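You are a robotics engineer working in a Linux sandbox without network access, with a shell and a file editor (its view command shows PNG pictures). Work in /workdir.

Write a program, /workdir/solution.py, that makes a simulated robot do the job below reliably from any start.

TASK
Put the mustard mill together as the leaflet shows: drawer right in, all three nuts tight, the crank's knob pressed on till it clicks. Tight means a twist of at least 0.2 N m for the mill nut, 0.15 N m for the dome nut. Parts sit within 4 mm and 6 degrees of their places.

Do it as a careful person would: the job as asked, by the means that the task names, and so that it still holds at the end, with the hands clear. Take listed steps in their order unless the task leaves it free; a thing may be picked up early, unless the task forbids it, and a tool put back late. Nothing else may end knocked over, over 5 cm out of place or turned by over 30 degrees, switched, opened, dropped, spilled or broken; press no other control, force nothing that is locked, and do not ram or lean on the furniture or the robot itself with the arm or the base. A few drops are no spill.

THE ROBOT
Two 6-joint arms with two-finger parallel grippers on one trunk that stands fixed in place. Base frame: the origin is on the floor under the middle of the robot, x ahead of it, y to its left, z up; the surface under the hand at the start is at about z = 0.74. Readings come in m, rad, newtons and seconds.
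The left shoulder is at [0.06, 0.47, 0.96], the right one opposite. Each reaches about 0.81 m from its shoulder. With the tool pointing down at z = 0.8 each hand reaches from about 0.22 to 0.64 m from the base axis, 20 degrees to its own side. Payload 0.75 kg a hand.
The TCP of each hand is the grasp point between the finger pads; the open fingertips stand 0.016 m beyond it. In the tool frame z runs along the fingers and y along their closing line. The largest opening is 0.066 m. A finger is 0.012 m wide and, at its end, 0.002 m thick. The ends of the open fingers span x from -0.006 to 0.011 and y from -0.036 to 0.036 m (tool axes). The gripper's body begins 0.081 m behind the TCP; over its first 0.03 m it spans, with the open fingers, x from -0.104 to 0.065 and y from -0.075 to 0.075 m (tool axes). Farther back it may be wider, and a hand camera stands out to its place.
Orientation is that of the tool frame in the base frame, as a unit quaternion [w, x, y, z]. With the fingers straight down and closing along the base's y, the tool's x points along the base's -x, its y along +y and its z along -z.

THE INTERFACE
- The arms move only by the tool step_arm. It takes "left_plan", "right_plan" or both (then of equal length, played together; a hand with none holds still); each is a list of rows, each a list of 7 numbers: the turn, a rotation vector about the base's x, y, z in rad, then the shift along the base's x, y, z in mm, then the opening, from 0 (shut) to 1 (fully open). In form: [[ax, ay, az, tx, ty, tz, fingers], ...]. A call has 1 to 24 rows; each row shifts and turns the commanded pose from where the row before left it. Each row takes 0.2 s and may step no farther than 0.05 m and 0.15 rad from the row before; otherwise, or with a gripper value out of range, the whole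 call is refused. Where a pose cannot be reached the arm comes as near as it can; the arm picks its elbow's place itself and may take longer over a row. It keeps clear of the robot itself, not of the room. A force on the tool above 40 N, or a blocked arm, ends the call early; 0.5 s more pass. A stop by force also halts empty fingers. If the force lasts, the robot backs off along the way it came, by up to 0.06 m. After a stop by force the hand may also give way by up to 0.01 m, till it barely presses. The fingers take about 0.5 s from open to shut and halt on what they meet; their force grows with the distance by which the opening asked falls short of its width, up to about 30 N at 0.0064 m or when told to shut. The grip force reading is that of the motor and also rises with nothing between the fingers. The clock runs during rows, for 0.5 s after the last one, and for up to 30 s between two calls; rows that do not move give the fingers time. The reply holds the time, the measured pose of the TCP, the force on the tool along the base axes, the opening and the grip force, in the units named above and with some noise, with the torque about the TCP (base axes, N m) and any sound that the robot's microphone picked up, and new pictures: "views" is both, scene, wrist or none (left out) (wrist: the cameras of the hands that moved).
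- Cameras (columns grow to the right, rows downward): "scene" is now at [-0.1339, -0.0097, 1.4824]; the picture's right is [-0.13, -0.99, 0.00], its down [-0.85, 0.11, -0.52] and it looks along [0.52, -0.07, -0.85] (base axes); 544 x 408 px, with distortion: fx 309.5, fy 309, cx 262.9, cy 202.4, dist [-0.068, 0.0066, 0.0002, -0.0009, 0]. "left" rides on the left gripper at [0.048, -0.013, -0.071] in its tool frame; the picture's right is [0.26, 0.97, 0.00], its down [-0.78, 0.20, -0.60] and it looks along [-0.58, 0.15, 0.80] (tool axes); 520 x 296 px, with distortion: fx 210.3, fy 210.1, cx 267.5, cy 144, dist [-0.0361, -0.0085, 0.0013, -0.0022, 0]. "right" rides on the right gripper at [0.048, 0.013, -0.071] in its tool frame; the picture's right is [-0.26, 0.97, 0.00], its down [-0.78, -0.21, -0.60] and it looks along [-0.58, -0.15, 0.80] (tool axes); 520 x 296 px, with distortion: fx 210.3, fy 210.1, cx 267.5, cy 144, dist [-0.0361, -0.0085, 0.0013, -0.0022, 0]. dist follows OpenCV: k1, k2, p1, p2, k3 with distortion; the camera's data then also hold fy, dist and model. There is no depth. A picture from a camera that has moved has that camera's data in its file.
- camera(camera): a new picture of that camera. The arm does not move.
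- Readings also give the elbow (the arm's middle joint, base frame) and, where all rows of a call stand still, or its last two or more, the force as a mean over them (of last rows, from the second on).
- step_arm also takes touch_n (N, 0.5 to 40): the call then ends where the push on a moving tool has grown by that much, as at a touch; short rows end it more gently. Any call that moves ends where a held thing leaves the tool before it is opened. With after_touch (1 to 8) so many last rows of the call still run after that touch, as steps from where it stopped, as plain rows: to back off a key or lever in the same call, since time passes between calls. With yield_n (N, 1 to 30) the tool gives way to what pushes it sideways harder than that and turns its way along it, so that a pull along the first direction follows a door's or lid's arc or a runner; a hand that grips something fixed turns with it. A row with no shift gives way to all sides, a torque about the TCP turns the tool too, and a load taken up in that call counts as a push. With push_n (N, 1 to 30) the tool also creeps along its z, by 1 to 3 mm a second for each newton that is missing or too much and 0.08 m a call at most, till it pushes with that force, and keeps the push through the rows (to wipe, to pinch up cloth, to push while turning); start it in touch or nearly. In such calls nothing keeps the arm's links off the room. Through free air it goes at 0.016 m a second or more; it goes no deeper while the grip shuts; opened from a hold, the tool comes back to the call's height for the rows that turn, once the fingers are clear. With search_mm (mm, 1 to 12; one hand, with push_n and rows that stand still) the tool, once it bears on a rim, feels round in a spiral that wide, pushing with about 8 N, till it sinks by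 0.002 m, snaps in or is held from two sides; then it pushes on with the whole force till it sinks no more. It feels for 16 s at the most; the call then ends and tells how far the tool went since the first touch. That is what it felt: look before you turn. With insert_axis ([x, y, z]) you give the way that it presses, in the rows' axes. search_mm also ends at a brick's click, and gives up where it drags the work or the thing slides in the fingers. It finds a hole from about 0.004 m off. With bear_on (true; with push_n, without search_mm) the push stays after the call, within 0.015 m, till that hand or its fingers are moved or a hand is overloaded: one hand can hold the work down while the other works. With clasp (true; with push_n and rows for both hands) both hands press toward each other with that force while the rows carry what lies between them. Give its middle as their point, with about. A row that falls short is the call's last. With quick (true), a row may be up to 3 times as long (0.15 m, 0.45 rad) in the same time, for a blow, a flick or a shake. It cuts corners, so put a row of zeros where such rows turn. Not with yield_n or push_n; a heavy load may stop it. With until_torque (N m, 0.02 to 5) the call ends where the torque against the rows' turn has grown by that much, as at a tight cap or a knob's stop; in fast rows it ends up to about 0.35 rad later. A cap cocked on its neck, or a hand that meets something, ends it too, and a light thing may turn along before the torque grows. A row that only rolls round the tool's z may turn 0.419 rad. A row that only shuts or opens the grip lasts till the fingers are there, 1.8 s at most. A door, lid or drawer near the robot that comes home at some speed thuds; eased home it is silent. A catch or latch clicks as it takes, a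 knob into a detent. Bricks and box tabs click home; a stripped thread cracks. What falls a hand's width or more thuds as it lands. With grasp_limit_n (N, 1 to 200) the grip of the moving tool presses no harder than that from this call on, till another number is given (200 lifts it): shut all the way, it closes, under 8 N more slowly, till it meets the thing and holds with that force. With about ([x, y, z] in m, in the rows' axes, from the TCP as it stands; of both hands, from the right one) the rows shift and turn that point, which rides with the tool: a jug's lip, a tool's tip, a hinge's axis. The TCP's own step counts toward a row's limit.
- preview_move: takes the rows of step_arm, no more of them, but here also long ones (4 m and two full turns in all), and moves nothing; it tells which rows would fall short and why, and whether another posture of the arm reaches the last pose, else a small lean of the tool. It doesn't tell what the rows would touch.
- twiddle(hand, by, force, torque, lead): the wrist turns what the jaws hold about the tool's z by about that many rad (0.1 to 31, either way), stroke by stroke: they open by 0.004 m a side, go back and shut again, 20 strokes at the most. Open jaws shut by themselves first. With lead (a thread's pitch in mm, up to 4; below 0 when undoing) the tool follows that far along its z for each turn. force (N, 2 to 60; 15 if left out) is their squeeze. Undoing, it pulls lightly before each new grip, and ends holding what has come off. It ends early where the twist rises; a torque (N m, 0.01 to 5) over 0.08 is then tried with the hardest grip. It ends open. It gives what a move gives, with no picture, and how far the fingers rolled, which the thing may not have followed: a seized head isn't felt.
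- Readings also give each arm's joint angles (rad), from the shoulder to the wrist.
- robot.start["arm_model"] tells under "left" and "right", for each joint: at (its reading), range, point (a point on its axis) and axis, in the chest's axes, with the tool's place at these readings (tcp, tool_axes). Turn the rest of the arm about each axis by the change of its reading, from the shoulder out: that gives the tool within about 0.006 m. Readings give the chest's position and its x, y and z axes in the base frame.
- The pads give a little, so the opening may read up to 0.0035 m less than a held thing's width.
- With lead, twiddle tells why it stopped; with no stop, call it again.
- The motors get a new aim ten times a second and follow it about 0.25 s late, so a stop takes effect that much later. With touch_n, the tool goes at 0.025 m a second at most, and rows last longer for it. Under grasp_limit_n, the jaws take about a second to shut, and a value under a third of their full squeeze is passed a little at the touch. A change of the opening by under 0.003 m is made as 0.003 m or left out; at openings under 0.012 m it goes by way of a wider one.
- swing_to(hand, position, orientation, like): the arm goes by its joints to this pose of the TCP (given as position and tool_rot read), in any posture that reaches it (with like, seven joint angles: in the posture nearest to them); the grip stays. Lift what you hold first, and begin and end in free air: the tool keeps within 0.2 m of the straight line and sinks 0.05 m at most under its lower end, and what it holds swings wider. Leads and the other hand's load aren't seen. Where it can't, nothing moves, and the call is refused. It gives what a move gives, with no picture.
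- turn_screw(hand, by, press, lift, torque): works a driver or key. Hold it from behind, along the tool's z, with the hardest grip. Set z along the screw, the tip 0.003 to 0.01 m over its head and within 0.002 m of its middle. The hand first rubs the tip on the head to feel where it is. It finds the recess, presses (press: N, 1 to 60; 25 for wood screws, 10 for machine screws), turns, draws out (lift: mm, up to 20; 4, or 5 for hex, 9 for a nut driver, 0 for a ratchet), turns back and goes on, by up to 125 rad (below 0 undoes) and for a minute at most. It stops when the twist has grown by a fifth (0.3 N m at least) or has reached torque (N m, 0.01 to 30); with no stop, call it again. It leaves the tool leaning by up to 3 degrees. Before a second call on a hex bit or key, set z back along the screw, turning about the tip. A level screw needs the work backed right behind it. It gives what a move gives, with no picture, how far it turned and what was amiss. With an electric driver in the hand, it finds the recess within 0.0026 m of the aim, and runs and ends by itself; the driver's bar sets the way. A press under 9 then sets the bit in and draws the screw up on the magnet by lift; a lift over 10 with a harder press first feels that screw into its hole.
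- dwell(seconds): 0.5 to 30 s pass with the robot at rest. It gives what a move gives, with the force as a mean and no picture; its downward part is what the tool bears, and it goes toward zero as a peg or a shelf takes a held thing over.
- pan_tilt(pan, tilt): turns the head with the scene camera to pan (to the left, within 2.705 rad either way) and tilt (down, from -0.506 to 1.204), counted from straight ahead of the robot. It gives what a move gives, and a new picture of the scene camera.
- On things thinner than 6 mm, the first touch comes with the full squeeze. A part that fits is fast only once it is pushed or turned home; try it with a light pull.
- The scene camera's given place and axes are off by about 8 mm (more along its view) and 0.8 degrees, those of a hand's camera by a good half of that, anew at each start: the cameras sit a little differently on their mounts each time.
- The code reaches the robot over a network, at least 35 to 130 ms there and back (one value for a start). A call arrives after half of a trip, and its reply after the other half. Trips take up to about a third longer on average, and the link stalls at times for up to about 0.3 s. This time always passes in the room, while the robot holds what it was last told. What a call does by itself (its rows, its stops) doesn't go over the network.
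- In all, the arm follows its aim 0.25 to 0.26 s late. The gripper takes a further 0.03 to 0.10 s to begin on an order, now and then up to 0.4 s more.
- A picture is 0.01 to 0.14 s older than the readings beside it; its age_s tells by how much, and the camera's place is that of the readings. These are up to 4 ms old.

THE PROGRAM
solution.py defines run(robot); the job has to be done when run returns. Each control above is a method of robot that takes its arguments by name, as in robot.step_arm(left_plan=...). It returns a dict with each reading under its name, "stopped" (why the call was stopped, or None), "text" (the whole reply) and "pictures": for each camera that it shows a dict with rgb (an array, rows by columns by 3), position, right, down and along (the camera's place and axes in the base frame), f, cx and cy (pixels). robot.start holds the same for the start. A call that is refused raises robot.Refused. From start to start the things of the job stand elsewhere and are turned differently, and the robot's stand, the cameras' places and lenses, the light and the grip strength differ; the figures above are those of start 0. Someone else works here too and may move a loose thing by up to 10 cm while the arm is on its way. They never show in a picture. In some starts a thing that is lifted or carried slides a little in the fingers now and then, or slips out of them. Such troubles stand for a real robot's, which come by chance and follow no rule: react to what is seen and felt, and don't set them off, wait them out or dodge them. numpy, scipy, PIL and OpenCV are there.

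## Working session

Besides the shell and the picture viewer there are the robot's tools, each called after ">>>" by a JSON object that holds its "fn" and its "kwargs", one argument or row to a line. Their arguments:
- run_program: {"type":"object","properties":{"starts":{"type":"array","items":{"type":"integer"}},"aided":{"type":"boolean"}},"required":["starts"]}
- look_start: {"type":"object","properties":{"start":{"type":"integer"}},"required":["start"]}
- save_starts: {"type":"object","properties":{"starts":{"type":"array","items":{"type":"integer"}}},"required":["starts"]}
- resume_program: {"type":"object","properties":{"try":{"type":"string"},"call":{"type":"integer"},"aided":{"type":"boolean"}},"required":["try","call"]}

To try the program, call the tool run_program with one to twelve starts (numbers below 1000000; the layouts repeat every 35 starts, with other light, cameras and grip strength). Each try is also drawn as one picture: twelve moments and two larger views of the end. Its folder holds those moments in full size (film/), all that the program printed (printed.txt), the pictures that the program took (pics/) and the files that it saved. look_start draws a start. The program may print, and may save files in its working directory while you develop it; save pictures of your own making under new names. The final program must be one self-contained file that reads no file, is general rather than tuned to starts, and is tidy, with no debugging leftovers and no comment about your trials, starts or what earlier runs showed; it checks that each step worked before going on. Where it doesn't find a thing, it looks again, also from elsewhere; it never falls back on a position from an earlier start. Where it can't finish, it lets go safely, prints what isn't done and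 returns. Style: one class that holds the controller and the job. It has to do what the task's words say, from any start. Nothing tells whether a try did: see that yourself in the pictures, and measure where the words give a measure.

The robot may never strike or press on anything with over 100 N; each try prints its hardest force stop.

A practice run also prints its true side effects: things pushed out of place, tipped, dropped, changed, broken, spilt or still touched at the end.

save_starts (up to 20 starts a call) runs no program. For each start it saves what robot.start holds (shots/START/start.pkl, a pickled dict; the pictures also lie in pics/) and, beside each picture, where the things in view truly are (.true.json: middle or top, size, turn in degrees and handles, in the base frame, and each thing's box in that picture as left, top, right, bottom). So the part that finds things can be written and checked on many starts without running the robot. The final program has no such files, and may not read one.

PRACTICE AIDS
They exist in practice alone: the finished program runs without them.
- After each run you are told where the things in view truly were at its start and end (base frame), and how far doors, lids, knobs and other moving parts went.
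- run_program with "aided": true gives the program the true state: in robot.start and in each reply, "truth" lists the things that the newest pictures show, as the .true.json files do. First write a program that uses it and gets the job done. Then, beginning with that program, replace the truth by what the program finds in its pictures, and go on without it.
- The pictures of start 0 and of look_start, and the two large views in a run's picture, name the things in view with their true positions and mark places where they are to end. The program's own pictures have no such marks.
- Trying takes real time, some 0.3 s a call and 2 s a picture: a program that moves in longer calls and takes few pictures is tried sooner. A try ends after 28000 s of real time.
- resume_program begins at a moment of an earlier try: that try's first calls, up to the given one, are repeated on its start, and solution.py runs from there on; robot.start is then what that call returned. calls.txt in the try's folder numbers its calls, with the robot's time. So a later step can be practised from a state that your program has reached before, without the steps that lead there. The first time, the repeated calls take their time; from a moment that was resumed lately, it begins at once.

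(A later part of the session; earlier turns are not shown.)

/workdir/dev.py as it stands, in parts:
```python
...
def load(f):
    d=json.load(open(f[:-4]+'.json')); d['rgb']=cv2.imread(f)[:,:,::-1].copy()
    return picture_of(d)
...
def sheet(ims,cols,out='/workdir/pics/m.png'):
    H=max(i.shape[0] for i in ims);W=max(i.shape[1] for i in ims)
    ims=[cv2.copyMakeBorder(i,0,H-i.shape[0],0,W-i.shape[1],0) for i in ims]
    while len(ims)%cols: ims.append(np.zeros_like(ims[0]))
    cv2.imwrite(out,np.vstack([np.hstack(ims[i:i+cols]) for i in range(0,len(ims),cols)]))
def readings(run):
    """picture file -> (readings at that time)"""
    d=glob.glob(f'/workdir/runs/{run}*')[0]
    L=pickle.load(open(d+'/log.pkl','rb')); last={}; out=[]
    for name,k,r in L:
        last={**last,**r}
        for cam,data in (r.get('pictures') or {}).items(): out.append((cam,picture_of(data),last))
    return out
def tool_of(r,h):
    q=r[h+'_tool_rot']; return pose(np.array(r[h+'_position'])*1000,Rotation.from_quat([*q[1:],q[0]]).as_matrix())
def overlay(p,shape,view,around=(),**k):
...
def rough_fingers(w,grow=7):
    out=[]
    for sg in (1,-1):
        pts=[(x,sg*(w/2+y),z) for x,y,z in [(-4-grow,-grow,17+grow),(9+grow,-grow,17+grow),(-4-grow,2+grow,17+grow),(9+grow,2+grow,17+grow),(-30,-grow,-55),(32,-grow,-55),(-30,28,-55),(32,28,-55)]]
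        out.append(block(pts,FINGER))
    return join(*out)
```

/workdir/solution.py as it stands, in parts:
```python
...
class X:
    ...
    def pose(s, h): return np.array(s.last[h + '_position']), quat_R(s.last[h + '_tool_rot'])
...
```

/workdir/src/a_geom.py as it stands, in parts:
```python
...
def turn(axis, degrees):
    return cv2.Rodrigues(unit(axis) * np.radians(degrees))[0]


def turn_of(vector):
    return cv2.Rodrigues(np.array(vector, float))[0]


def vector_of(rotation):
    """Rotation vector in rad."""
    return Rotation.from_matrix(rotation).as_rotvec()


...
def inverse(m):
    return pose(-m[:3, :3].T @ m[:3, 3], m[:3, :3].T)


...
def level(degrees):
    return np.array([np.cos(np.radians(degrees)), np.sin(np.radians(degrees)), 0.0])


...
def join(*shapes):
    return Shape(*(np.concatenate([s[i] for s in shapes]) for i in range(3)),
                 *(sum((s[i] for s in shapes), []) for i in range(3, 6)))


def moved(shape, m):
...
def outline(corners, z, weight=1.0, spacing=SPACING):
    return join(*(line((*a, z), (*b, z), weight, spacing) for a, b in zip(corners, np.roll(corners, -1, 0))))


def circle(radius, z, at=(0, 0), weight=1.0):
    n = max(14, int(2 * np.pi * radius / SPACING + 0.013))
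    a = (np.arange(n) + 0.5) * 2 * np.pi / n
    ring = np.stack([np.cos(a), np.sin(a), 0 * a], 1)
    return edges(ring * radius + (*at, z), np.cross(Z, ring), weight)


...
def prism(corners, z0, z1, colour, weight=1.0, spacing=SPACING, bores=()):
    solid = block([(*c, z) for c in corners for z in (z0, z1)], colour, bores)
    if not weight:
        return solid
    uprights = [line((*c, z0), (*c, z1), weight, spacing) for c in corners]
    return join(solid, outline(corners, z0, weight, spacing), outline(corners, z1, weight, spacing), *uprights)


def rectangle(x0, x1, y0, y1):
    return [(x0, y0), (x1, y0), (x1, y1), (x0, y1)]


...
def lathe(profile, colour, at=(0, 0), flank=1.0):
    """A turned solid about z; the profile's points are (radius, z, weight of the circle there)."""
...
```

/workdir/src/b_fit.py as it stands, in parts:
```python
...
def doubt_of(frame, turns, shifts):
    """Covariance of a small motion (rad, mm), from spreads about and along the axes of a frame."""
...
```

View /workdir/pics/m.png

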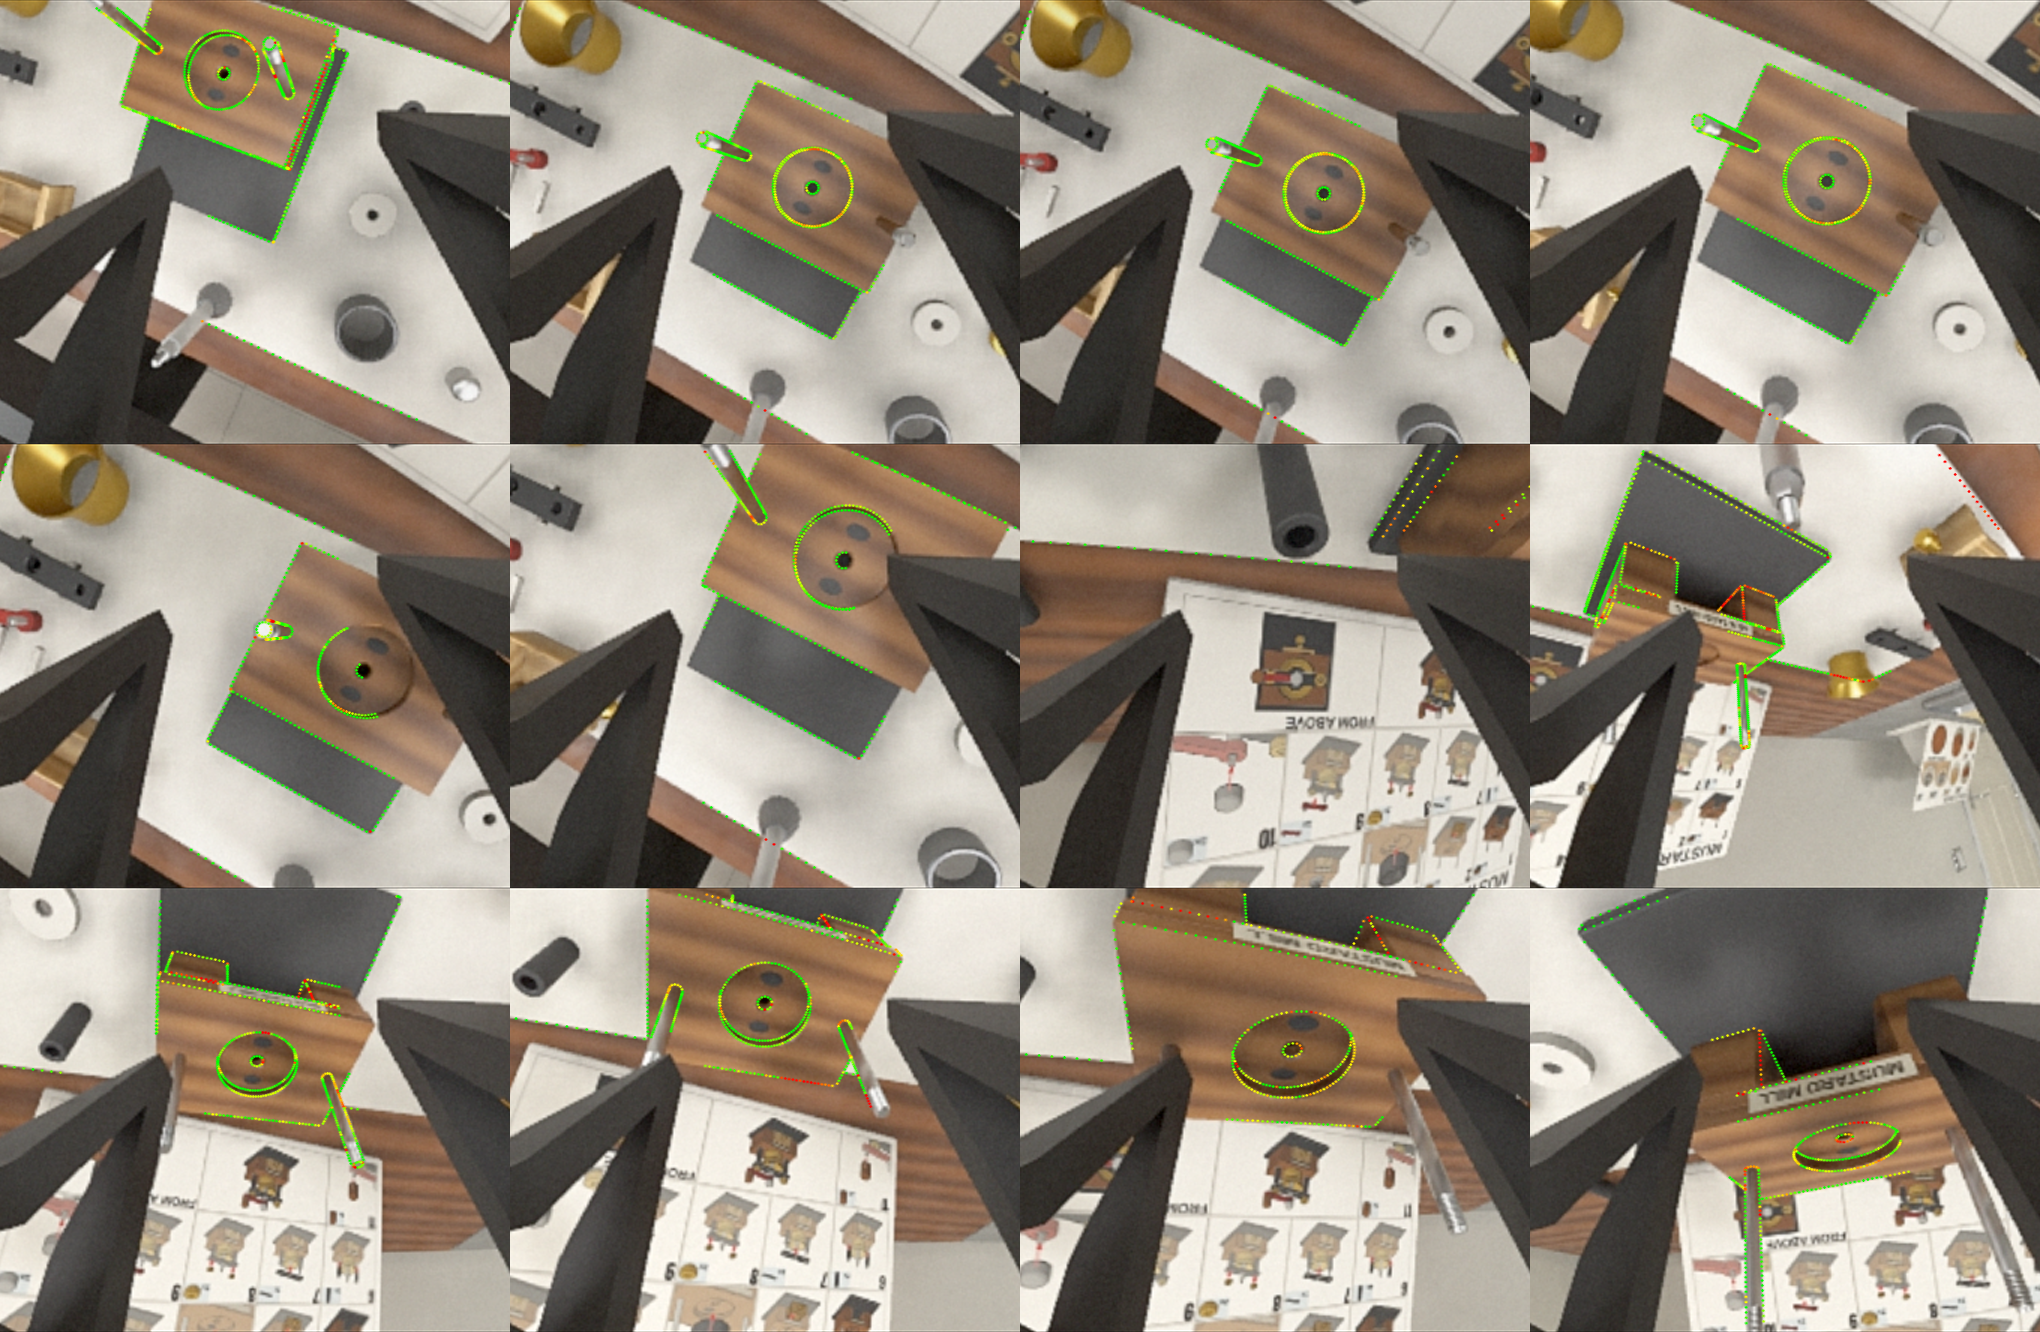

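```bash
cd /workdir; cat > src/d_arm.py <<'E'


# ---------------------------------------------------------------- the arms

SHOULDERS = {'left': np.array([60.0, 470.0, 960.0]), 'right': np.array([60.0, -470.0, 960.0])}
SENSE = {'left': np.array([-1.0, 1, 1, -1, 1, -1]), 'right': np.ones(6)}
UPPER_ARM, FOREARM, HAND = np.array([59.6, 0.0, 300.0]), 300.0, 199.7
LINKS = (np.zeros(3), np.zeros(3), UPPER_ARM, Z * FOREARM, np.zeros(3), np.zeros(3))
JOINT_AXES = (Z, Y, Y, Z, Y, Z)
LIMITS = np.array([(-3.054, 3.054), (-1.815, 1.221), (0.035, 3.106), (-3.054, 3.054), (-1.832, 2.199), (-3.054, 3.054)])
DOWN = np.diag([-1.0, 1.0, -1.0])


def joint_frames(hand, joints):
    """The frames of the six joints and of the tool. Joint angles are in rad, in the right arm's sense."""
    frames = [pose(SHOULDERS[hand])]
    for link, axis, angle in zip(LINKS, JOINT_AXES, joints):
        frames.append(frames[-1] @ pose(link, turn_of(axis * angle)))
    return frames[1:] + [frames[-1] @ pose(Z * HAND)]


def tool_at(hand, joints):
    return joint_frames(hand, joints)[-1]


def joints_for(hand, tool, near=None):
    """Joint angles for a tool pose, or None beyond reach; the wrist is bent downward unless near tells otherwise."""
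    wrist = tool[:3, 3] - HAND * tool[:3, 2] - SHOULDERS[hand]
    upper, crook = np.linalg.norm(UPPER_ARM), np.arctan2(UPPER_ARM[0], UPPER_ARM[2])
    cosine = (wrist @ wrist - upper ** 2 - FOREARM ** 2) / (2 * upper * FOREARM)
    if abs(cosine) > 0.9995:
        return None
    bend, waist = np.arccos(cosine), np.arctan2(wrist[1], wrist[0])
    lift = (np.arctan2(np.hypot(wrist[0], wrist[1]), wrist[2]) - crook
            - np.arctan2(FOREARM * np.sin(bend), upper + FOREARM * np.cos(bend)))
    w = (turn_of(Z * waist) @ turn_of(Y * (lift + bend + crook))).T @ tool[:3, :3]
    options = [np.array([waist, lift, bend + crook, np.arctan2(s * w[1, 2], s * w[0, 2]),
                         s * np.arccos(np.clip(w[2, 2], -1, 1)), np.arctan2(s * w[2, 1], -s * w[2, 0])]) for s in (1, -1)]
    return options[0] if near is None else min(options, key=lambda q: np.abs(q - near).sum())


def aimed(azimuth, lean, roll=0.0):
    """Tool axes with the fingers leaning from straight down toward the azimuth; unrolled, the camera trails."""
    return turn(Z, azimuth) @ turn(Y, -lean) @ DOWN @ turn(Z, roll)
E
cat > x_base.py <<'E'

import pickle, time
np.set_printoptions(precision=2, suppress=True, linewidth=200)
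class Rig:
    def __init__(s, robot):
        s.r = robot; s.last = dict(robot.start); s.log = [('start', {}, robot.start)]
        s.grip = {'left': 1.0, 'right': 1.0}
        s.aim = {h: s.tool(h) for h in SHOULDERS}
    def tool(s, h):
        q = s.last[h + '_tool_rot']
        return pose(np.array(s.last[h + '_position']) * 1000, Rotation.from_quat([*q[1:], q[0]]).as_matrix())
    def q(s, h): return np.delete(s.last[h + '_joint angles'], 2) * SENSE[h]
    def call(s, name, **k):
        r = getattr(s.r, name)(**k)
        s.last.update(r)
        s.log.append((name, k, r))
        return r
    def play(s, h, tools, still=0, **k):
        rows = []
        for t in tools:
            a = s.aim[h]
            rows.append([*vector_of(t[:3, :3] @ a[:3, :3].T), *(t[:3, 3] - a[:3, 3]), s.grip[h]]); s.aim[h] = t
        rows += [[0] * 6 + [s.grip[h]]] * still
        rows = [list(map(float, r)) for r in rows]
        while rows:
            kk = dict(k)
            if len(rows) > 24: kk.pop('views', None)
            r = s.call('step_arm', **{h + '_plan': rows[:24]}, **kk); rows = rows[24:]
            bad = [key for key in r if 'reach' in key]
            if r['stopped'] or bad:
                print('STOP', r['stopped'], [r[b] for b in bad]); s.aim[h] = s.tool(h); break
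        s.log[-1][2]['aim_' + h] = s.aim[h]
        return r
    def swing(s, h, tool, step=35, **k):
        q0 = joints_for(h, s.aim[h], s.q(h)); q1 = joints_for(h, tool)
        if q1 is None or (q1 < LIMITS[:, 0] + .03).any() or (q1 > LIMITS[:, 1] - .03).any(): print('UNREACHABLE', tool[:3, 3]); return None
        n = 1
        while True:
            ts = [tool_at(h, q0 + (q1 - q0) * i / n) for i in range(n + 1)]
            if all(np.linalg.norm(a[:3, 3] - b[:3, 3]) < step and np.linalg.norm(vector_of(a[:3, :3] @ b[:3, :3].T)) < 0.14 for a, b in zip(ts, ts[1:])): break
            n += 1
        return s.play(h, ts[1:], **k)
    def line(s, h, tool, step=20, astep=0.1, **k):
        a = s.aim[h]; rv = vector_of(tool[:3, :3] @ a[:3, :3].T); d = tool[:3, 3] - a[:3, 3]
        n = int(max(1, np.ceil(np.linalg.norm(d) / step), np.ceil(np.linalg.norm(rv) / astep)))
        return s.play(h, [pose(a[:3, 3] + d * i / n, turn_of(rv * i / n) @ a[:3, :3]) for i in range(1, n + 1)], **k)
    def fingers(s, h, g, n=4, **k):
        s.grip[h] = g
        return s.play(h, [], still=n, **k)
    def snap(s, h): return s.call('camera', camera=h)
    def truth(s, name): return [o for o in s.last['truth'] if o['name'] == name]
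    def save(s): pickle.dump(s.log, open('log.pkl', 'wb'))
E
cat > e1.py <<'E'
def run(robot):
    x = Rig(robot); h = 'right'
    print(x.q(h), joints_for(h, x.tool(h)), x.q('left'), joints_for('left', x.tool('left')))
    x.swing('left', pose((250, 330, 1050), DOWN))
    x.swing(h, pose((560, -17, 960), aimed(42, 38)))
    q0 = joints_for(h, x.aim[h]); out = []
    for j in range(6):
        q = q0.copy(); d = 0.005 if j < 3 else 0.008
        for sg in [1] * 6 + [-1] * 12 + [1] * 6:
            q[j] += sg * d
            x.play(h, [tool_at(h, q)])
            out.append((j, q.copy(), x.q(h), x.last[h + '_force'], x.last[h + '_ft_torque']))
    for i in range(4):
        x.call('dwell', seconds=3); out.append((9, q.copy(), x.q(h), x.last[h + '_force'], x.last[h + '_ft_torque']))
    pickle.dump(out, open('out.pkl', 'wb'))
    x.save()
E
cat > mk.sh <<'E'
cat src/[a-d]_*.py x_base.py $1 > solution.py
E
sh mk.sh e1.py
```

```text
(no output)
```

>>> {"fn": "run_program", "kwargs": {
  "starts": [1,4]
}}

```text
start 1: the program ran to its end; ended at 132 s after 150 calls; force stops 0; side effects: none; picture: runs/009_start1/film.png
truly, at the start (base frame, m): mill drawer middle [0.414, 0.133, 0.766], turned -90.0 degrees; grinding ring middle [0.367, -0.192, 0.761], turned -166.0 degrees; grinding cone middle [0.38, -0.074, 0.809], turned 6.0 degrees; brass hopper middle [0.575, 0.148, 0.773], turned -90.0 degrees; black pillar middle [0.602, -0.163, 0.777], turned -96.0 degrees; black pillar middle [0.633, -0.122, 0.777], turned -2.0 degrees; mill bridge middle [0.51, 0.273, 0.76], turned -90.0 degrees; red crank middle [0.414, 0.218, 0.761], turned -152.0 degrees; mill nut middle [0.513, -0.134, 0.755], turned -134.0 degrees; mill nut middle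 [0.47, -0.291, 0.755], turned -19.0 degrees; dome nut middle [0.433, -0.176, 0.757], turned 30.0 degrees; crank knob middle [0.356, -0.273, 0.761], turned 0.0 degrees; mill work board middle [0.49, -0.017, 0.752], turned -90.0 degrees; mill body middle [0.532, -0.017, 0.821], turned -90.0 degrees
truly, at the end (base frame, m): mill drawer middle [0.414, 0.133, 0.766], turned -90.0 degrees; grinding ring middle [0.367, -0.192, 0.761], turned -166.0 degrees; grinding cone middle [0.38, -0.074, 0.809], turned 6.0 degrees; brass hopper middle [0.575, 0.148, 0.773], turned -90.0 degrees; black pillar middle [0.602, -0.163, 0.777], turned -96.0 degrees; black pillar middle [0.633, -0.122, 0.777], turned -2.0 degrees; mill bridge middle [0.51, 0.273, 0.76], turned -90.0 degrees; red crank middle [0.414, 0.218, 0.761], turned -152.0 degrees; mill nut middle [0.513, -0.134, 0.755], turned -134.0 degrees; mill nut middle [0.47, -0.291, 0.755], turned -19.0 degrees; dome nut middle [0.433, -0.176, 0.757], turned 30.0 degrees; crank knob middle [0.356, -0.273, 0.761], turned 0.0 degrees; mill body middle [0.532, -0.017, 0.821], turned -90.0 degrees; mill work board middle [0.49, -0.017, 0.752], turned -90.0 degrees; mustard mill leaflet middle [0.804, 0.006, 0.873], turned -85.0 degrees
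[0.91 0.29 1.29 0.   1.59 0.9 ] [0.91 0.29 1.29 0.   1.59 0.9 ] [-0.88  0.13  1.37 -0.    1.66 -0.87] [-0.88  0.13  1.37  0.    1.66 -0.87]

start 4: the program ran to its end; ended at 131 s after 150 calls; force stops 0; side effects: none; picture: runs/009_start4/film.png
truly, at the start (base frame, m): mill drawer middle [0.414, 0.133, 0.766], turned -90.0 degrees; grinding ring middle [0.376, -0.18, 0.761], turned -64.0 degrees; grinding cone middle [0.371, -0.066, 0.809], turned -7.0 degrees; brass hopper middle [0.599, 0.148, 0.773], turned -94.0 degrees; black pillar middle [0.616, -0.249, 0.777], turned -176.0 degrees; black pillar middle [0.6, -0.172, 0.777], turned -165.0 degrees; mill bridge middle [0.51, 0.273, 0.76], turned -90.0 degrees; red crank middle [0.36, 0.263, 0.761], turned -117.0 degrees; mill nut middle [0.51, -0.252, 0.755], turned -90.0 degrees; mill nut middle [0.542, -0.369, 0.755], turned -83.0 degrees; dome nut middle [0.459, -0.244, 0.757], turned -10.0 degrees; crank knob middle [0.373, -0.282, 0.761], turned -84.0 degrees; mill work board middle [0.49, -0.017, 0.752], turned -90.0 degrees; mill body middle [0.532, -0.017, 0.821], turned -90.0 degrees
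truly, at the end (base frame, m): mill drawer middle [0.414, 0.133, 0.766], turned -90.0 degrees; grinding ring middle [0.376, -0.18, 0.761], turned -64.0 degrees; grinding cone middle [0.371, -0.066, 0.809], turned -7.0 degrees; brass hopper middle [0.599, 0.148, 0.773], turned -94.0 degrees; black pillar middle [0.616, -0.249, 0.777], turned -176.0 degrees; black pillar middle [0.6, -0.172, 0.777], turned -165.0 degrees; mill bridge middle [0.51, 0.273, 0.76], turned -90.0 degrees; red crank middle [0.36, 0.263, 0.761], turned -117.0 degrees; mill nut middle [0.51, -0.252, 0.755], turned -90.0 degrees; mill nut middle [0.542, -0.369, 0.755], turned -83.0 degrees; dome nut middle [0.459, -0.244, 0.757], turned -10.0 degrees; crank knob middle [0.373, -0.282, 0.761], turned -84.0 degrees; mill body middle [0.532, -0.017, 0.821], turned -90.0 degrees; mill work board middle [0.49, -0.017, 0.752], turned -90.0 degrees; mustard mill leaflet middle [0.802, -0.038, 0.873], turned -88.0 degrees
[1.05 0.22 1.28 0.   1.66 1.04] [ 1.05  0.22  1.28 -0.    1.66  1.04] [-0.87  0.09  1.36 -0.    1.71 -0.87] [-0.87  0.09  1.36 -0.    1.71 -0.87]
```

```bash
cd /workdir; python3 - <<'E'
import pickle,numpy as np
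np.set_printoptions(precision=0, suppress=True, linewidth=220)
for s in (1,4):
    o=pickle.load(open(f'runs/009_start{s}/out.pkl','rb'))
    print('start',s)
    for j in range(6):
        oo=[a for a in o if a[0]==j]
        print(j,'cmd ',np.array([(a[1][j]-o[-1][1][j])*1000 for a in oo]))
        print(j,'meas',np.array([(a[2][j]-o[-1][1][j])*1000 for a in oo]))
        print('   all err at end',(oo[-1][2]-oo[-1][1])*1000)
    for a in o[-5:]: print((a[2]-a[1])*1000,a[3],a[4])
E
python3 -c "import matplotlib" 
```

```text
start 1
0 cmd  [  5.  10.  15.  20.  25.  30.  25.  20.  15.  10.   5.   0.  -5. -10. -15. -20. -25. -30. -25. -20. -15. -10.  -5.   0.]
0 meas [ -2.  -2.   5.  10.  13.  19.  19.  17.  13.   8.   5.  -2.  -7. -13. -18. -23. -27. -34. -34. -32. -27. -20. -16. -11.]
   all err at end [-11.  12.  10.  27.   4. -21.]
1 cmd  [  5.  10.  15.  20.  25.  30.  25.  20.  15.  10.   5.   0.  -5. -10. -15. -20. -25. -30. -25. -20. -15. -10.  -5.   0.]
1 meas [12. 12. 18. 23. 26. 28. 28. 28. 28. 28. 28. 28. 28. 26. 26. 16.  7.  7.  5.  5.  5.  5.  5.  5.]
   all err at end [ -9.   5.   5.  29.   4. -28.]
2 cmd  [  5.  10.  15.  20.  25.  30.  25.  20.  15.  10.   5.   0.  -5. -10. -15. -20. -25. -30. -25. -20. -15. -10.  -5.   0.]
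2 meas [  5.  10.  10.  12.  26.  28.  35.  35.  33.  21.  16.  10.   3.   2. -10. -10. -17. -26. -24. -23. -10.  -9.  -5.  14.]
   all err at end [ -9.   9.  14.  27.  -7. -26.]
3 cmd  [  8.  16.  24.  32.  40.  48.  40.  32.  24.  16.   8.   0.  -8. -16. -24. -32. -40. -48. -40. -32. -24. -16.  -8.   0.]
3 meas [ 33.  43.  55.  57.  64.  78.  75.  64.  50.  50.  38.  34.  24.  10.   6.   0. -14. -14. -14.  -2.  -2.  10.  22.  26.]
   all err at end [ -7.  11.   3.  26.  12. -24.]
4 cmd  [  8.  16.  24.  32.  40.  48.  40.  32.  24.  16.   8.   0.  -8. -16. -24. -32. -40. -48. -40. -32. -24. -16.  -8.   0.]
4 meas [  5.  18.  32.  33.  39.  47.  51.  39.  40.  30.  26.   9.  -0.  -0.  -7. -15. -19. -40. -38. -26. -22.  -9.  -9.   7.]
   all err at end [ -7.  11.   5.  27.   7. -24.]
5 cmd  [  8.  16.  24.  32.  40.  48.  40.  32.  24.  16.   8.   0.  -8. -16. -24. -32. -40. -48. -40. -32. -24. -16.  -8.   0.]
5 meas [-24. -14.  -5.   2.   7.  21.  21.  16.  16.   0.  -2. -19. -24. -33. -38. -49. -54. -63. -64. -59. -54. -52. -35. -35.]
   all err at end [ -7.  12.  -0.  31.   7. -35.]
[ -7.  12.  -0.  31.   7. -35.] [0.5, -0.1, 0.6] [0.05, -0.06, 0.09]
[ -7.  12.  -0.  29.   9. -33.] [0.6, -0.1, 0.3] [0.04, -0.08, 0.11]
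[ -7.  12.  -0.  29.   9. -33.] [0.1, -0.4, -0.1] [-0.01, -0.08, 0.09]
[ -7.  12.  -0.  29.   9. -33.] [0.8, 0.5, -0.7] [0.04, -0.05, 0.09]
[ -7.  12.  -0.  29.   9. -33.] [0.3, -1.3, 0.4] [0.02, -0.07, 0.12]
start 4
0 cmd  [  5.  10.  15.  20.  25.  30.  25.  20.  15.  10.   5.   0.  -5. -10. -15. -20. -25. -30. -25. -20. -15. -10.  -5.   0.]
0 meas [ -4.  -2.   3.   7.  12.  17.  17.  17.  12.   8.   1.  -4.  -6. -13. -16. -20. -27. -30. -30. -30. -30. -23. -18. -16.]
   all err at end [-16.   7.  -0.  31.  14. -26.]
1 cmd  [  5.  10.  15.  20.  25.  30.  25.  20.  15.  10.   5.   0.  -5. -10. -15. -20. -25. -30. -25. -20. -15. -10.  -5.   0.]
1 meas [ 9.  9. 12. 16. 26. 33. 35. 35. 35. 35. 33. 32. 25. 25. 21. 18. 12.  5.  5.  4.  4.  4.  4.  4.]
   all err at end [-11.   4.   7.  31.  11. -26.]
2 cmd  [  5.  10.  15.  20.  25.  30.  25.  20.  15.  10.   5.   0.  -5. -10. -15. -20. -25. -30. -25. -20. -15. -10.  -5.   0.]
2 meas [  7.   5.  21.  24.  24.  26.  28.  23.  23.  19.   7.   7.   7.  -2.  -2. -16. -16. -24. -23. -23. -17. -14.  -7.   2.]
   all err at end [ -9.   7.   2.  27.   7. -28.]
3 cmd  [  8.  16.  24.  32.  40.  48.  40.  32.  24.  16.   8.   0.  -8. -16. -24. -32. -40. -48. -40. -32. -24. -16.  -8.   0.]
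3 meas [ 38.  41.  50.  55.  64.  75.  68.  66.  55.  48.  45.  34.  22.  17.   6.  -2.  -9. -21. -16.  -4.   3.  10.  15.  22.]
   all err at end [ -9.   9.   5.  22.  18. -26.]
4 cmd  [  8.  16.  24.  32.  40.  48.  40.  32.  24.  16.   8.   0.  -8. -16. -24. -32. -40. -48. -40. -32. -24. -16.  -8.   0.]
4 meas [ 14.  21.  30.  44.  42.  54.  53.  37.  37.  23.  18.  16.   7.   4. -19. -22. -28. -31. -29. -22. -10. -12.   2.  -2.]
   all err at end [ -7.   9.  12.  29.  -2. -26.]
5 cmd  [  8.  16.  24.  32.  40.  48.  40.  32.  24.  16.   8.   0.  -8. -16. -24. -32. -40. -48. -40. -32. -24. -16.  -8.   0.]
5 meas [-26. -17. -10.  -3.   4.  11.  11.  11.   7. -10. -15. -15. -35. -40. -47. -50. -56. -73. -73. -64. -57. -49. -42. -38.]
   all err at end [ -7.   9.   2.  34.  18. -38.]
[ -7.   9.   2.  34.  18. -38.] [-5.9, -5.4, -1.7] [-0.14, -0.12, 0.14]
[ -7.  11.   2.  34.  18. -38.] [-5.1, -4.4, -1.1] [-0.15, -0.1, 0.09]
[ -7.  11.  -0.  36.  18. -36.] [-4.3, -3.8, -0.4] [-0.14, -0.09, 0.11]
[ -7.  11.  -0.  36.  18. -36.] [-3.1, -3.3, -0.3] [-0.1, -0.08, 0.1]
[ -7.  11.  -2.  36.  18. -36.] [-1.4, -3.5, -0.9] [-0.06, -0.08, 0.07]Traceback (most recent call last):
  File "<string>", line 1, in <module>
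    import matplotlib
ModuleNotFoundError: No module named 'matplotlib'
```

```bash
cd /workdir; cat >> x_base.py <<'E'
    def sync(s, h):
        t = s.tool(h); q = Rotation.from_matrix(t[:3, :3]).as_quat()
        r = s.call('swing_to', hand=h, position=list(map(float, t[:3, 3] / 1000)), orientation=list(map(float, [q[3], *q[:3]])), like=s.last[h + '_joint angles'])
        s.aim[h] = t
        return r
E
cat > e1.py <<'E'
def run(robot):
    x = Rig(robot); h = 'right'
    r = x.sync(h); print(r['text']); x.sync('left')
    x.swing('left', pose((250, 330, 1050), DOWN))
    R = aimed(42, 33)
    x.swing(h, pose((500, -70, 960), R))
    x.line(h, pose((505, -65, 850), R))
    out = []
    p = np.array([505., -65, 850])
    for j, d in enumerate((level(42), level(132), Z)):
        for sg in [1] * 5 + [-1] * 10 + [1] * 5:
            p = p + sg * d * 2
            x.play(h, [pose(p, R)], views='wrist')
            out.append((j, pose(p, R), x.tool(h), x.q(h), x.last[h + '_force']))
    pickle.dump(out, open('out.pkl', 'wb'))
    x.save()
E
sh mk.sh e1.py
```

```text
(no output)
```

>>> {"fn": "run_program", "kwargs": {
  "starts": [1],
  "aided": true
}}

```text
start 1: the program ran to its end; ended at 54 s after 65 calls; force stops 0; side effects: none; picture: runs/010_start1/film.png
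truly, at the start (base frame, m): mill drawer middle [0.414, 0.133, 0.766], turned -90.0 degrees; grinding ring middle [0.367, -0.192, 0.761], turned -166.0 degrees; grinding cone middle [0.38, -0.074, 0.809], turned 6.0 degrees; brass hopper middle [0.575, 0.148, 0.773], turned -90.0 degrees; black pillar middle [0.602, -0.163, 0.777], turned -96.0 degrees; black pillar middle [0.633, -0.122, 0.777], turned -2.0 degrees; mill bridge middle [0.51, 0.273, 0.76], turned -90.0 degrees; red crank middle [0.414, 0.218, 0.761], turned -152.0 degrees; mill nut middle [0.513, -0.134, 0.755], turned -134.0 degrees; mill nut middle [0.47, -0.291, 0.755], turned -19.0 degrees; dome nut middle [0.433, -0.176, 0.757], turned 30.0 degrees; crank knob middle [0.356, -0.273, 0.761], turned 0.0 degrees; mill work board middle [0.49, -0.017, 0.752], turned -90.0 degrees; mill body middle [0.532, -0.017, 0.821], turned -90.0 degrees
truly, at the end (base frame, m): mill drawer middle [0.414, 0.133, 0.766], turned -90.0 degrees; grinding ring middle [0.367, -0.192, 0.761], turned -166.0 degrees; grinding cone middle [0.38, -0.074, 0.809], turned 6.0 degrees; brass hopper middle [0.575, 0.148, 0.773], turned -90.0 degrees; black pillar middle [0.602, -0.163, 0.777], turned -96.0 degrees; black pillar middle [0.633, -0.122, 0.777], turned -2.0 degrees; mill bridge middle [0.51, 0.273, 0.76], turned -90.0 degrees; red crank middle [0.414, 0.218, 0.761], turned -152.0 degrees; mill nut middle [0.513, -0.134, 0.755], turned -134.0 degrees; mill nut middle [0.47, -0.291, 0.755], turned -19.0 degrees; dome nut middle [0.433, -0.176, 0.757], turned 30.0 degrees; crank knob middle [0.356, -0.273, 0.761], turned 0.0 degrees; mill body middle [0.532, -0.017, 0.821], turned -90.0 degrees; mill work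 board middle [0.49, -0.017, 0.752], turned -90.0 degrees; mustard mill leaflet middle [0.804, 0.006, 0.873], turned -85.0 degrees
clock: 0.8
left_position: [0.3126, 0.1669, 1.07]
left_tool_rot: [-0.005, 0.002, 1.0, 0.007]
left_force: [3.0, -3.1, 2.1]
left_ft_torque: [0.04, 0.11, -0.04]
left_gripper_width: 0.066
left_gripper_force: 0.0
left_joint angles: [0.876, 0.133, 0.0, 1.37, 0.0, 1.656, 0.873]
left_elbow: [0.123, 0.3941, 1.2492]
right_position: [0.33, -0.1251, 1.0261]
right_tool_rot: [-0.009, -0.003, 1.0, -0.011]
right_force: [0.4, 0.2, 3.7]
right_ft_torque: [0.0, -0.04, 0.02]
right_gripper_width: 0.066
right_gripper_force: 0.0
right_joint angles: [0.906, 0.295, 0.0, 1.29, 0.0, 1.588, 0.901]
right_elbow: [0.149, -0.3571, 1.23]
chest position: [-0.0, -0.0002, 0.96]
chest axes: [[1.0, 0.0, 0.0], [0.0, 1.0, 0.0], [0.0, 0.0, 1.0]]
head pan, tilt: [-0.012, 0.785]
```

```bash
cd /workdir; cat > m_body.py <<'E'
def build_body(d):
    x0=d['x0']; H=d['H']
    parts=[box(x0,x0+180,-78,78,0,d['base'],IRON,spacing=4),
      box(d['tf'],d['tb'],-d['tw'],d['tw'],d['H0'],H,WALNUT,spacing=3,bores=[(0,0,d['rr'])]),
      circle(d['rr'],H),circle(d['rb'],d['Hr'],weight=.5),circle(d['rh'],d['Hr']),
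      box(-35,35,-35,35,d['H0'],d['Hr'],WALNUT,0)]
    for sg in (1,-1):
        parts.append(prism([(d['wf'],sg*d['wo']),(d['wf'],sg*d['wi']),(d['wf']+d['wc'],sg*d['wj']),(d['wb'],sg*d['wj']),(d['wb'],sg*d['wo'])],d['base'],d['H0'],WALNUT,.5,spacing=3))
        parts.append(lathe([(d['rs'],H,.5),(d['rs'],d['top']-1,0),(d['rs']-1,d['top'],.7),(0,d['top'],0)],STEEL,at=(0,sg*d['sy'])))
    parts.append(moved(outline(rectangle(d['l0'],d['l1'],-d['lw'],d['lw']),0),pose((d['tf']-.3,0,0),turn(Y,-90))))
    cx=x0+90-42
    parts.append(box(cx-155,cx+155,-380,380,-8,0,WHITE,0)); parts.append(outline(rectangle(cx-155,cx+155,-380,380),0,spacing=8))
    return join(*parts)
BD=dict(x0=-118,H=65.5,base=9.5,tf=-50.5,tb=53,tw=70,H0=50.5,rr=28.6,rb=28,Hr=58,rh=4.5,wf=-49,wb=50,wi=31,wj=29,wc=4,wo=68,rs=3.8,sy=54,top=146,l0=52,l1=64,lw=35)
E
cat > t1.py <<'E'
exec(open('dev.py').read()); exec(open('m_body.py').read())
o=pickle.load(open(glob.glob('runs/010*/out.pkl')[0],'rb'))
L=[l for l in readings('010') if l[0]=='right'][1:]
B=build_body(BD); W=pose((560,-17,748)); A=turn(Z,42).T
prev=None
for (j,cmd,meas,q,F),(h,p,r) in zip(o,L):
    T=inverse(p.given)@tool_of(r,h); ex=inverse(p.given)@W
    f=fit(p,B,ex,doubt_of(T,3.5,6),[moved(rough_fingers(66,5),T)])
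    true=W@inverse(f.view)@T
    if prev is None: prev=cmd
    print(j,'cmd',A@(cmd-prev)[:3,3],'meas',A@(meas-prev)[:3,3],'true-meas',A@(true-meas)[:3,3],np.degrees(A@vector_of(true[:3,:3]@meas[:3,:3].T)),'dq',np.round((q-joints_for(h,cmd))*1000),'%.2f'%f.match)
sheet([overlay(p,B,f.view,[moved(rough_fingers(66,5),T)],s=2,flip=True)],1)
E
python3 t1.py; head -30 runs/010*/printed.txt
```

```text
0 cmd [0. 0. 0.] meas [ -5.75   1.36 -10.4 ] true-meas [-0.67  7.15 -3.7 ] [-2.58 -0.81  1.99] dq [ 2.  6. 18. -2. -2. -3.] 0.62
0 cmd [ 2. -0.  0.] meas [ -5.31   1.1  -12.1 ] true-meas [-0.6   7.31 -3.9 ] [-2.9  -0.89  1.94] dq [ 3.  7. 20. -2. -1. -3.] 0.64
0 cmd [ 4. -0.  0.] meas [ -3.2    1.21 -12.5 ] true-meas [-0.67  7.24 -3.66] [-2.87 -0.95  1.93] dq [ 3.  9. 20. -2.  1. -3.] 0.64
0 cmd [ 6. -0.  0.] meas [ -1.42   1.09 -12.8 ] true-meas [-0.94  7.02 -3.47] [-2.85 -0.91  1.95] dq [ 3. 10. 20. -2.  0. -2.] 0.66
0 cmd [8. 0. 0.] meas [  0.72   0.78 -12.4 ] true-meas [-0.54  7.03 -3.59] [-2.81 -0.9   1.94] dq [ 3.  7. 19. -3.  1. -1.] 0.65
0 cmd [6. 0. 0.] meas [  0.86   0.79 -12.4 ] true-meas [-0.45  7.06 -3.55] [-2.83 -0.9   1.98] dq [ 3. 16.  8. -2.  7. -2.] 0.66
0 cmd [4. 0. 0.] meas [  1.08   0.73 -12.4 ] true-meas [-0.41  6.78 -3.95] [-2.85 -0.91  1.91] dq [ 3. 22. -2. -2.  9. -2.] 0.65
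0 cmd [2. 0. 0.] meas [ -2.19   0.98 -16.7 ] true-meas [-0.57  7.05 -3.35] [-2.7  -0.87  1.98] dq [ 3. 28. -2. -2.  9. -2.] 0.61
0 cmd [-0.  0.  0.] meas [ -2.89   0.8  -17.3 ] true-meas [-0.4   7.08 -3.84] [-2.83 -0.93  1.93] dq [ 2. 30. -5. -3.  2. -3.] 0.63
0 cmd [-2.  0.  0.] meas [ -5.36   0.6  -17.2 ] true-meas [-0.39  7.12 -3.83] [-2.84 -0.94  1.93] dq [ 2. 30. -3. -5.  4. -2.] 0.61
0 cmd [-4.  0.  0.] meas [ -8.39   0.37 -18.9 ] true-meas [-0.22  7.14 -3.33] [-2.72 -0.85  2.  ] dq [ 2. 31. -0. -4.  4. -2.] 0.61
0 cmd [-6.  0.  0.] meas [-11.64   0.2  -21.  ] true-meas [-1.25  7.42 -3.3 ] [-2.82 -0.71  1.82] dq [ 0. 33.  2. -4.  4. -2.] 0.63
0 cmd [-8.  0.  0.] meas [-13.98   0.29 -22.2 ] true-meas [-1.33  7.31 -3.32] [-2.75 -0.75  1.86] dq [ 0. 34.  4. -4.  3. -2.] 0.61
0 cmd [-10.   0.   0.] meas [-16.18   0.39 -23.3 ] true-meas [-1.54  7.39 -3.11] [-2.95 -0.65  1.8 ] dq [ 0. 37.  5. -4.  3. -1.] 0.64
0 cmd [-12.   0.   0.] meas [-17.81   0.38 -23.  ] true-meas [-1.28  7.47 -3.16] [-2.95 -0.61  1.8 ] dq [ 0. 37.  3. -4.  4. -3.] 0.64
0 cmd [-10.   0.   0.] meas [-17.95   0.37 -22.9 ] true-meas [-1.51  7.37 -3.27] [-2.89 -0.66  1.8 ] dq [ 0. 31. 14. -4. -1. -1.] 0.63
0 cmd [-8.  0.  0.] meas [-16.52   0.16 -21.1 ] true-meas [-1.69  7.39 -3.06] [-2.96 -0.59  1.74] dq [ 0. 25. 18. -4.  1. -0.] 0.64
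0 cmd [-6.  0.  0.] meas [-14.69   0.26 -18.1 ] true-meas [-1.83  7.46 -3.68] [-2.88 -0.72  1.85] dq [ 0. 19. 18. -4.  0. -0.] 0.62
0 cmd [-4.  0.  0.] meas [-11.78   0.2  -14.8 ] true-meas [-0.58  7.39 -3.55] [-2.81 -0.76  1.85] dq [ 0. 13. 20. -4.  1. -0.] 0.61
0 cmd [-2.  0.  0.] meas [ -9.73   0.23 -12.2 ] true-meas [-0.77  7.4  -3.66] [-2.8  -0.93  1.95] dq [ 0.  7. 22. -5.  1. -0.] 0.63
1 cmd [-2.  2.  0.] meas [ -9.65   0.02 -12.1 ] true-meas [-0.5   7.54 -3.62] [-2.88 -0.96  1.85] dq [-4.  7. 22. -2.  1. -4.] 0.60
1 cmd [-2.  4.  0.] meas [ -9.57  -0.04 -12.1 ] true-meas [-0.46  7.28 -3.65] [-2.89 -0.97  1.85] dq [-6.  6. 22. -0.  1. -6.] 0.61
1 cmd [-2.  6.  0.] meas [ -9.29   2.66 -12.1 ] true-meas [-0.79  6.9  -3.25] [-2.8  -0.99  1.96] dq [-5.  8. 18.  0.  2. -5.] 0.62
1 cmd [-2.  8.  0.] meas [ -9.23   4.22 -12.2 ] true-meas [-0.95  7.18 -3.57] [-2.6  -0.88  1.93] dq [-6.  8. 19.  2.  2. -5.] 0.63
1 cmd [-2. 10.  0.] meas [ -9.05   6.22 -12.9 ] true-meas [-1.03  6.86 -3.22] [-2.66 -0.91  1.99] dq [-6. 10. 18.  1.  2. -6.] 0.62
1 cmd [-2.  8.  0.] meas [ -8.78   6.37 -12.9 ] true-meas [-0.94  7.29 -3.58] [-2.71 -0.92  2.06] dq [-2. 10. 18. -4.  2.  3.] 0.64
1 cmd [-2.  6.  0.] meas [ -8.37   6.68 -12.2 ] true-meas [-0.83  7.37 -3.5 ] [-2.69 -0.95  2.06] dq [ 2. 10. 15. -3.  3.  9.] 0.65
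1 cmd [-2.  4.  0.] meas [ -8.38   6.96 -12.2 ] true-meas [-0.94  7.34 -3.45] [-2.73 -0.93  2.04] dq [ 6. 10. 15. -4.  4. 10.] 0.65
1 cmd [-2.  2.  0.] meas [ -8.25   4.42 -12.4 ] true-meas [-0.9   7.31 -3.52] [-2.77 -0.86  2.04] dq [ 5. 11. 13. -4.  4.  6.] 0.64
1 cmd [-2.  0.  0.] meas [ -8.36   2.5  -12.4 ] true-meas [-1.06  7.45 -3.52] [-2.81 -0.92  2.03] dq [ 5. 11. 13. -5.  4.  7.] 0.60
1 cmd [-2. -2.  0.] meas [ -8.29   1.09 -12.2 ] true-meas [-0.77  7.41 -3.6 ] [-2.88 -0.96  1.93] dq [ 7. 13. 13. -4.  4.  7.] 0.62
1 cmd [-2. -4.  0.] meas [ -8.35  -1.82 -12.2 ] true-meas [-0.37  7.51 -3.99] [-2.87 -0.94  1.88] dq [ 6. 13. 13. -4.  4.  6.] 0.62
1 cmd [-2. -6.  0.] meas [ -8.02  -2.65 -12.2 ] true-meas [-0.48  7.34 -3.75] [-2.89 -0.88  1.86] dq [ 6. 13. 13. -5.  4.  8.] 0.62
1 cmd [-2. -8.  0.] meas [ -8.07  -4.5  -12.1 ] true-meas [-0.45  7.48 -3.68] [-2.9  -0.89  1.88] dq [ 7. 13. 13. -6.  4.  9.] 0.61
1 cmd [ -2. -10.   0.] meas [ -7.86  -7.1  -12.2 ] true-meas [-0.57  7.83 -3.7 ] [-2.89 -0.87  1.96] dq [ 5. 12. 13. -6.  4.  8.] 0.62
1 cmd [-2. -8.  0.] meas [ -7.84  -7.39 -12.2 ] true-meas [-0.61  7.33 -3.55] [-2.88 -0.83  1.79] dq [ 1. 13. 13. -2.  4.  1.] 0.65
1 cmd [-2. -6.  0.] meas [ -7.83  -7.67 -12.2 ] true-meas [-0.57  7.15 -3.52] [-2.94 -0.75  1.86] dq [-3. 13. 11.  0.  4. -6.] 0.63
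1 cmd [-2. -4.  0.] meas [ -7.76  -7.6  -12.2 ] true-meas [-2.46  5.08 -3.69] [-1.54 -1.3   2.67] dq [-5. 13. 11.  0.  4. -4.] 0.49
1 cmd [-2. -2.  0.] meas [ -7.67  -6.6  -12.2 ] true-meas [-0.87  7.19 -3.6 ] [-2.87 -0.8   1.77] dq [-7. 13. 11.  3.  4. -8.] 0.62
1 cmd [-2.  0.  0.] meas [ -7.58  -3.05 -12.2 ] true-meas [-0.61  6.75 -3.45] [-2.82 -0.93  1.91] dq [-5. 13. 11. -2.  4. -3.] 0.63
2 cmd [-2.  0.  2.] meas [ -7.58  -3.05 -12.2 ] true-meas [-0.51  7.42 -3.5 ] [-2.91 -0.87  1.8 ] dq [-5. 16. 12. -2. -1. -3.] 0.64
2 cmd [-2.  0.  4.] meas [ -8.85  -2.98 -12.8 ] true-meas [-0.6   7.08 -3.93] [-2.89 -0.96  1.83] dq [-5. 19. 14. -2.  0. -2.] 0.63
2 cmd [-2.  0.  6.] meas [ -9.78  -2.96 -13.2 ] true-meas [-0.51  7.1  -3.78] [-2.82 -0.91  1.92] dq [-5. 22. 15. -2.  3. -2.] 0.63
2 cmd [-2.  0.  8.] meas [ -9.85  -2.89 -13.2 ] true-meas [-0.48  7.16 -3.76] [-2.85 -0.91  1.9 ] dq [-5. 26. 17. -2. -1. -2.] 0.63
2 cmd [-2.  0. 10.] meas [-10.76  -3.01 -13.5 ] true-meas [-0.39  7.13 -4.19] [-2.87 -0.9   1.87] dq [-5. 29. 17. -2.  1. -2.] 0.65
2 cmd [-2.  0.  8.] meas [-10.56  -2.93 -13.2 ] true-meas [-0.29  7.01 -4.11] [-2.83 -0.82  1.96] dq [-5. 26. 16. -2.  5. -2.] 0.63
2 cmd [-2.  0.  6.] meas [ -9.79  -2.67 -12.5 ] true-meas [-0.4   6.96 -3.88] [-2.88 -0.94  1.84] dq [-5. 22. 14. -2.  8. -2.] 0.63
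2 cmd [-2.  0.  4.] meas [ -8.73  -2.55 -12.2 ] true-meas [-0.4   6.99 -3.68] [-2.88 -0.89  1.85] dq [-5. 19. 13. -2.  5. -2.] 0.63
2 cmd [-2.  0.  2.] meas [ -8.39  -2.46 -11.9 ] true-meas [-0.3   7.2  -3.91] [-2.89 -0.84  1.87] dq [-5. 16. 11. -2.  8. -2.] 0.63
2 cmd [-2.  0.  0.] meas [ -7.81  -2.57 -11.6 ] true-meas [-0.39  7.19 -3.85] [-2.9  -0.92  1.81] dq [-3. 13. 10. -2. 10. -2.] 0.63
2 cmd [-2.  0. -2.] meas [ -6.91  -2.17 -11.2 ] true-meas [-0.53  7.27 -3.77] [-2.92 -0.92  1.81] dq [-3.  9.  7. -1.  8. -2.] 0.64
2 cmd [-2.  0. -4.] meas [ -6.06  -2.27 -12.4 ] true-meas [-0.47  7.29 -3.19] [-2.87 -0.87  1.86] dq [-3.  9.  5. -1.  6. -2.] 0.65
2 cmd [-2.  0. -6.] meas [ -5.29  -2.15 -12.9 ] true-meas [-0.59  7.15 -4.09] [-2.87 -0.83  1.89] dq [-3.  7.  6. -1.  6. -3.] 0.63
2 cmd [-2.  0. -8.] meas [ -5.21  -2.22 -15.1 ] true-meas [-0.52  6.97 -3.64] [-2.84 -0.87  1.98] dq [-3.  7.  5. -1.  5. -2.] 0.61
2 cmd [ -2.   0. -10.] meas [ -5.42  -2.3  -17.2 ] true-meas [-0.69  7.27 -3.76] [-2.87 -0.85  1.93] dq [-3.  7.  5. -1.  3. -3.] 0.61
2 cmd [-2.  0. -8.] meas [ -5.64  -2.24 -17.4 ] true-meas [-0.57  7.3  -3.9 ] [-2.9  -0.89  1.91] dq [-3. 11.  6. -1. -2. -2.] 0.62
2 cmd [-2.  0. -6.] meas [ -6.56  -2.08 -18.  ] true-meas [-0.26  7.11 -3.58] [-2.84 -0.93  1.95] dq [-3. 14.  9. -2.  1. -2.] 0.64
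2 cmd [-2.  0. -4.] meas [ -7.49  -1.92 -18.3 ] true-meas [-0.4   7.39 -3.83] [-2.87 -0.95  1.87] dq [-3. 18. 10. -2. -1. -2.] 0.61
2 cmd [-2.  0. -2.] meas [ -8.33  -2.1  -19.  ] true-meas [-0.91  6.98 -3.7 ] [-2.81 -0.84  1.91] dq [-3. 21. 12. -2.  1. -2.] 0.60
2 cmd [-2.  0.  0.] meas [ -9.04  -2.14 -19.3 ] true-meas [-1.02  7.26 -3.68] [-2.81 -0.83  1.98] dq [-3. 25. 13. -3.  1. -2.] 0.61
clock: 0.8
left_position: [0.3126, 0.1669, 1.07]
left_tool_rot: [-0.005, 0.002, 1.0, 0.007]
left_force: [3.0, -3.1, 2.1]
left_ft_torque: [0.04, 0.11, -0.04]
left_gripper_width: 0.066
left_gripper_force: 0.0
left_joint angles: [0.876, 0.133, 0.0, 1.37, 0.0, 1.656, 0.873]
left_elbow: [0.123, 0.3941, 1.2492]
right_position: [0.33, -0.1251, 1.0261]
right_tool_rot: [-0.009, -0.003, 1.0, -0.011]
right_force: [0.4, 0.2, 3.7]
right_ft_torque: [0.0, -0.04, 0.02]
right_gripper_width: 0.066
right_gripper_force: 0.0
right_joint angles: [0.906, 0.295, 0.0, 1.29, 0.0, 1.588, 0.901]
right_elbow: [0.149, -0.3571, 1.23]
chest position: [-0.0, -0.0002, 0.96]
chest axes: [[1.0, 0.0, 0.0], [0.0, 1.0, 0.0], [0.0, 0.0, 1.0]]
head pan, tilt: [-0.012, 0.785]
```

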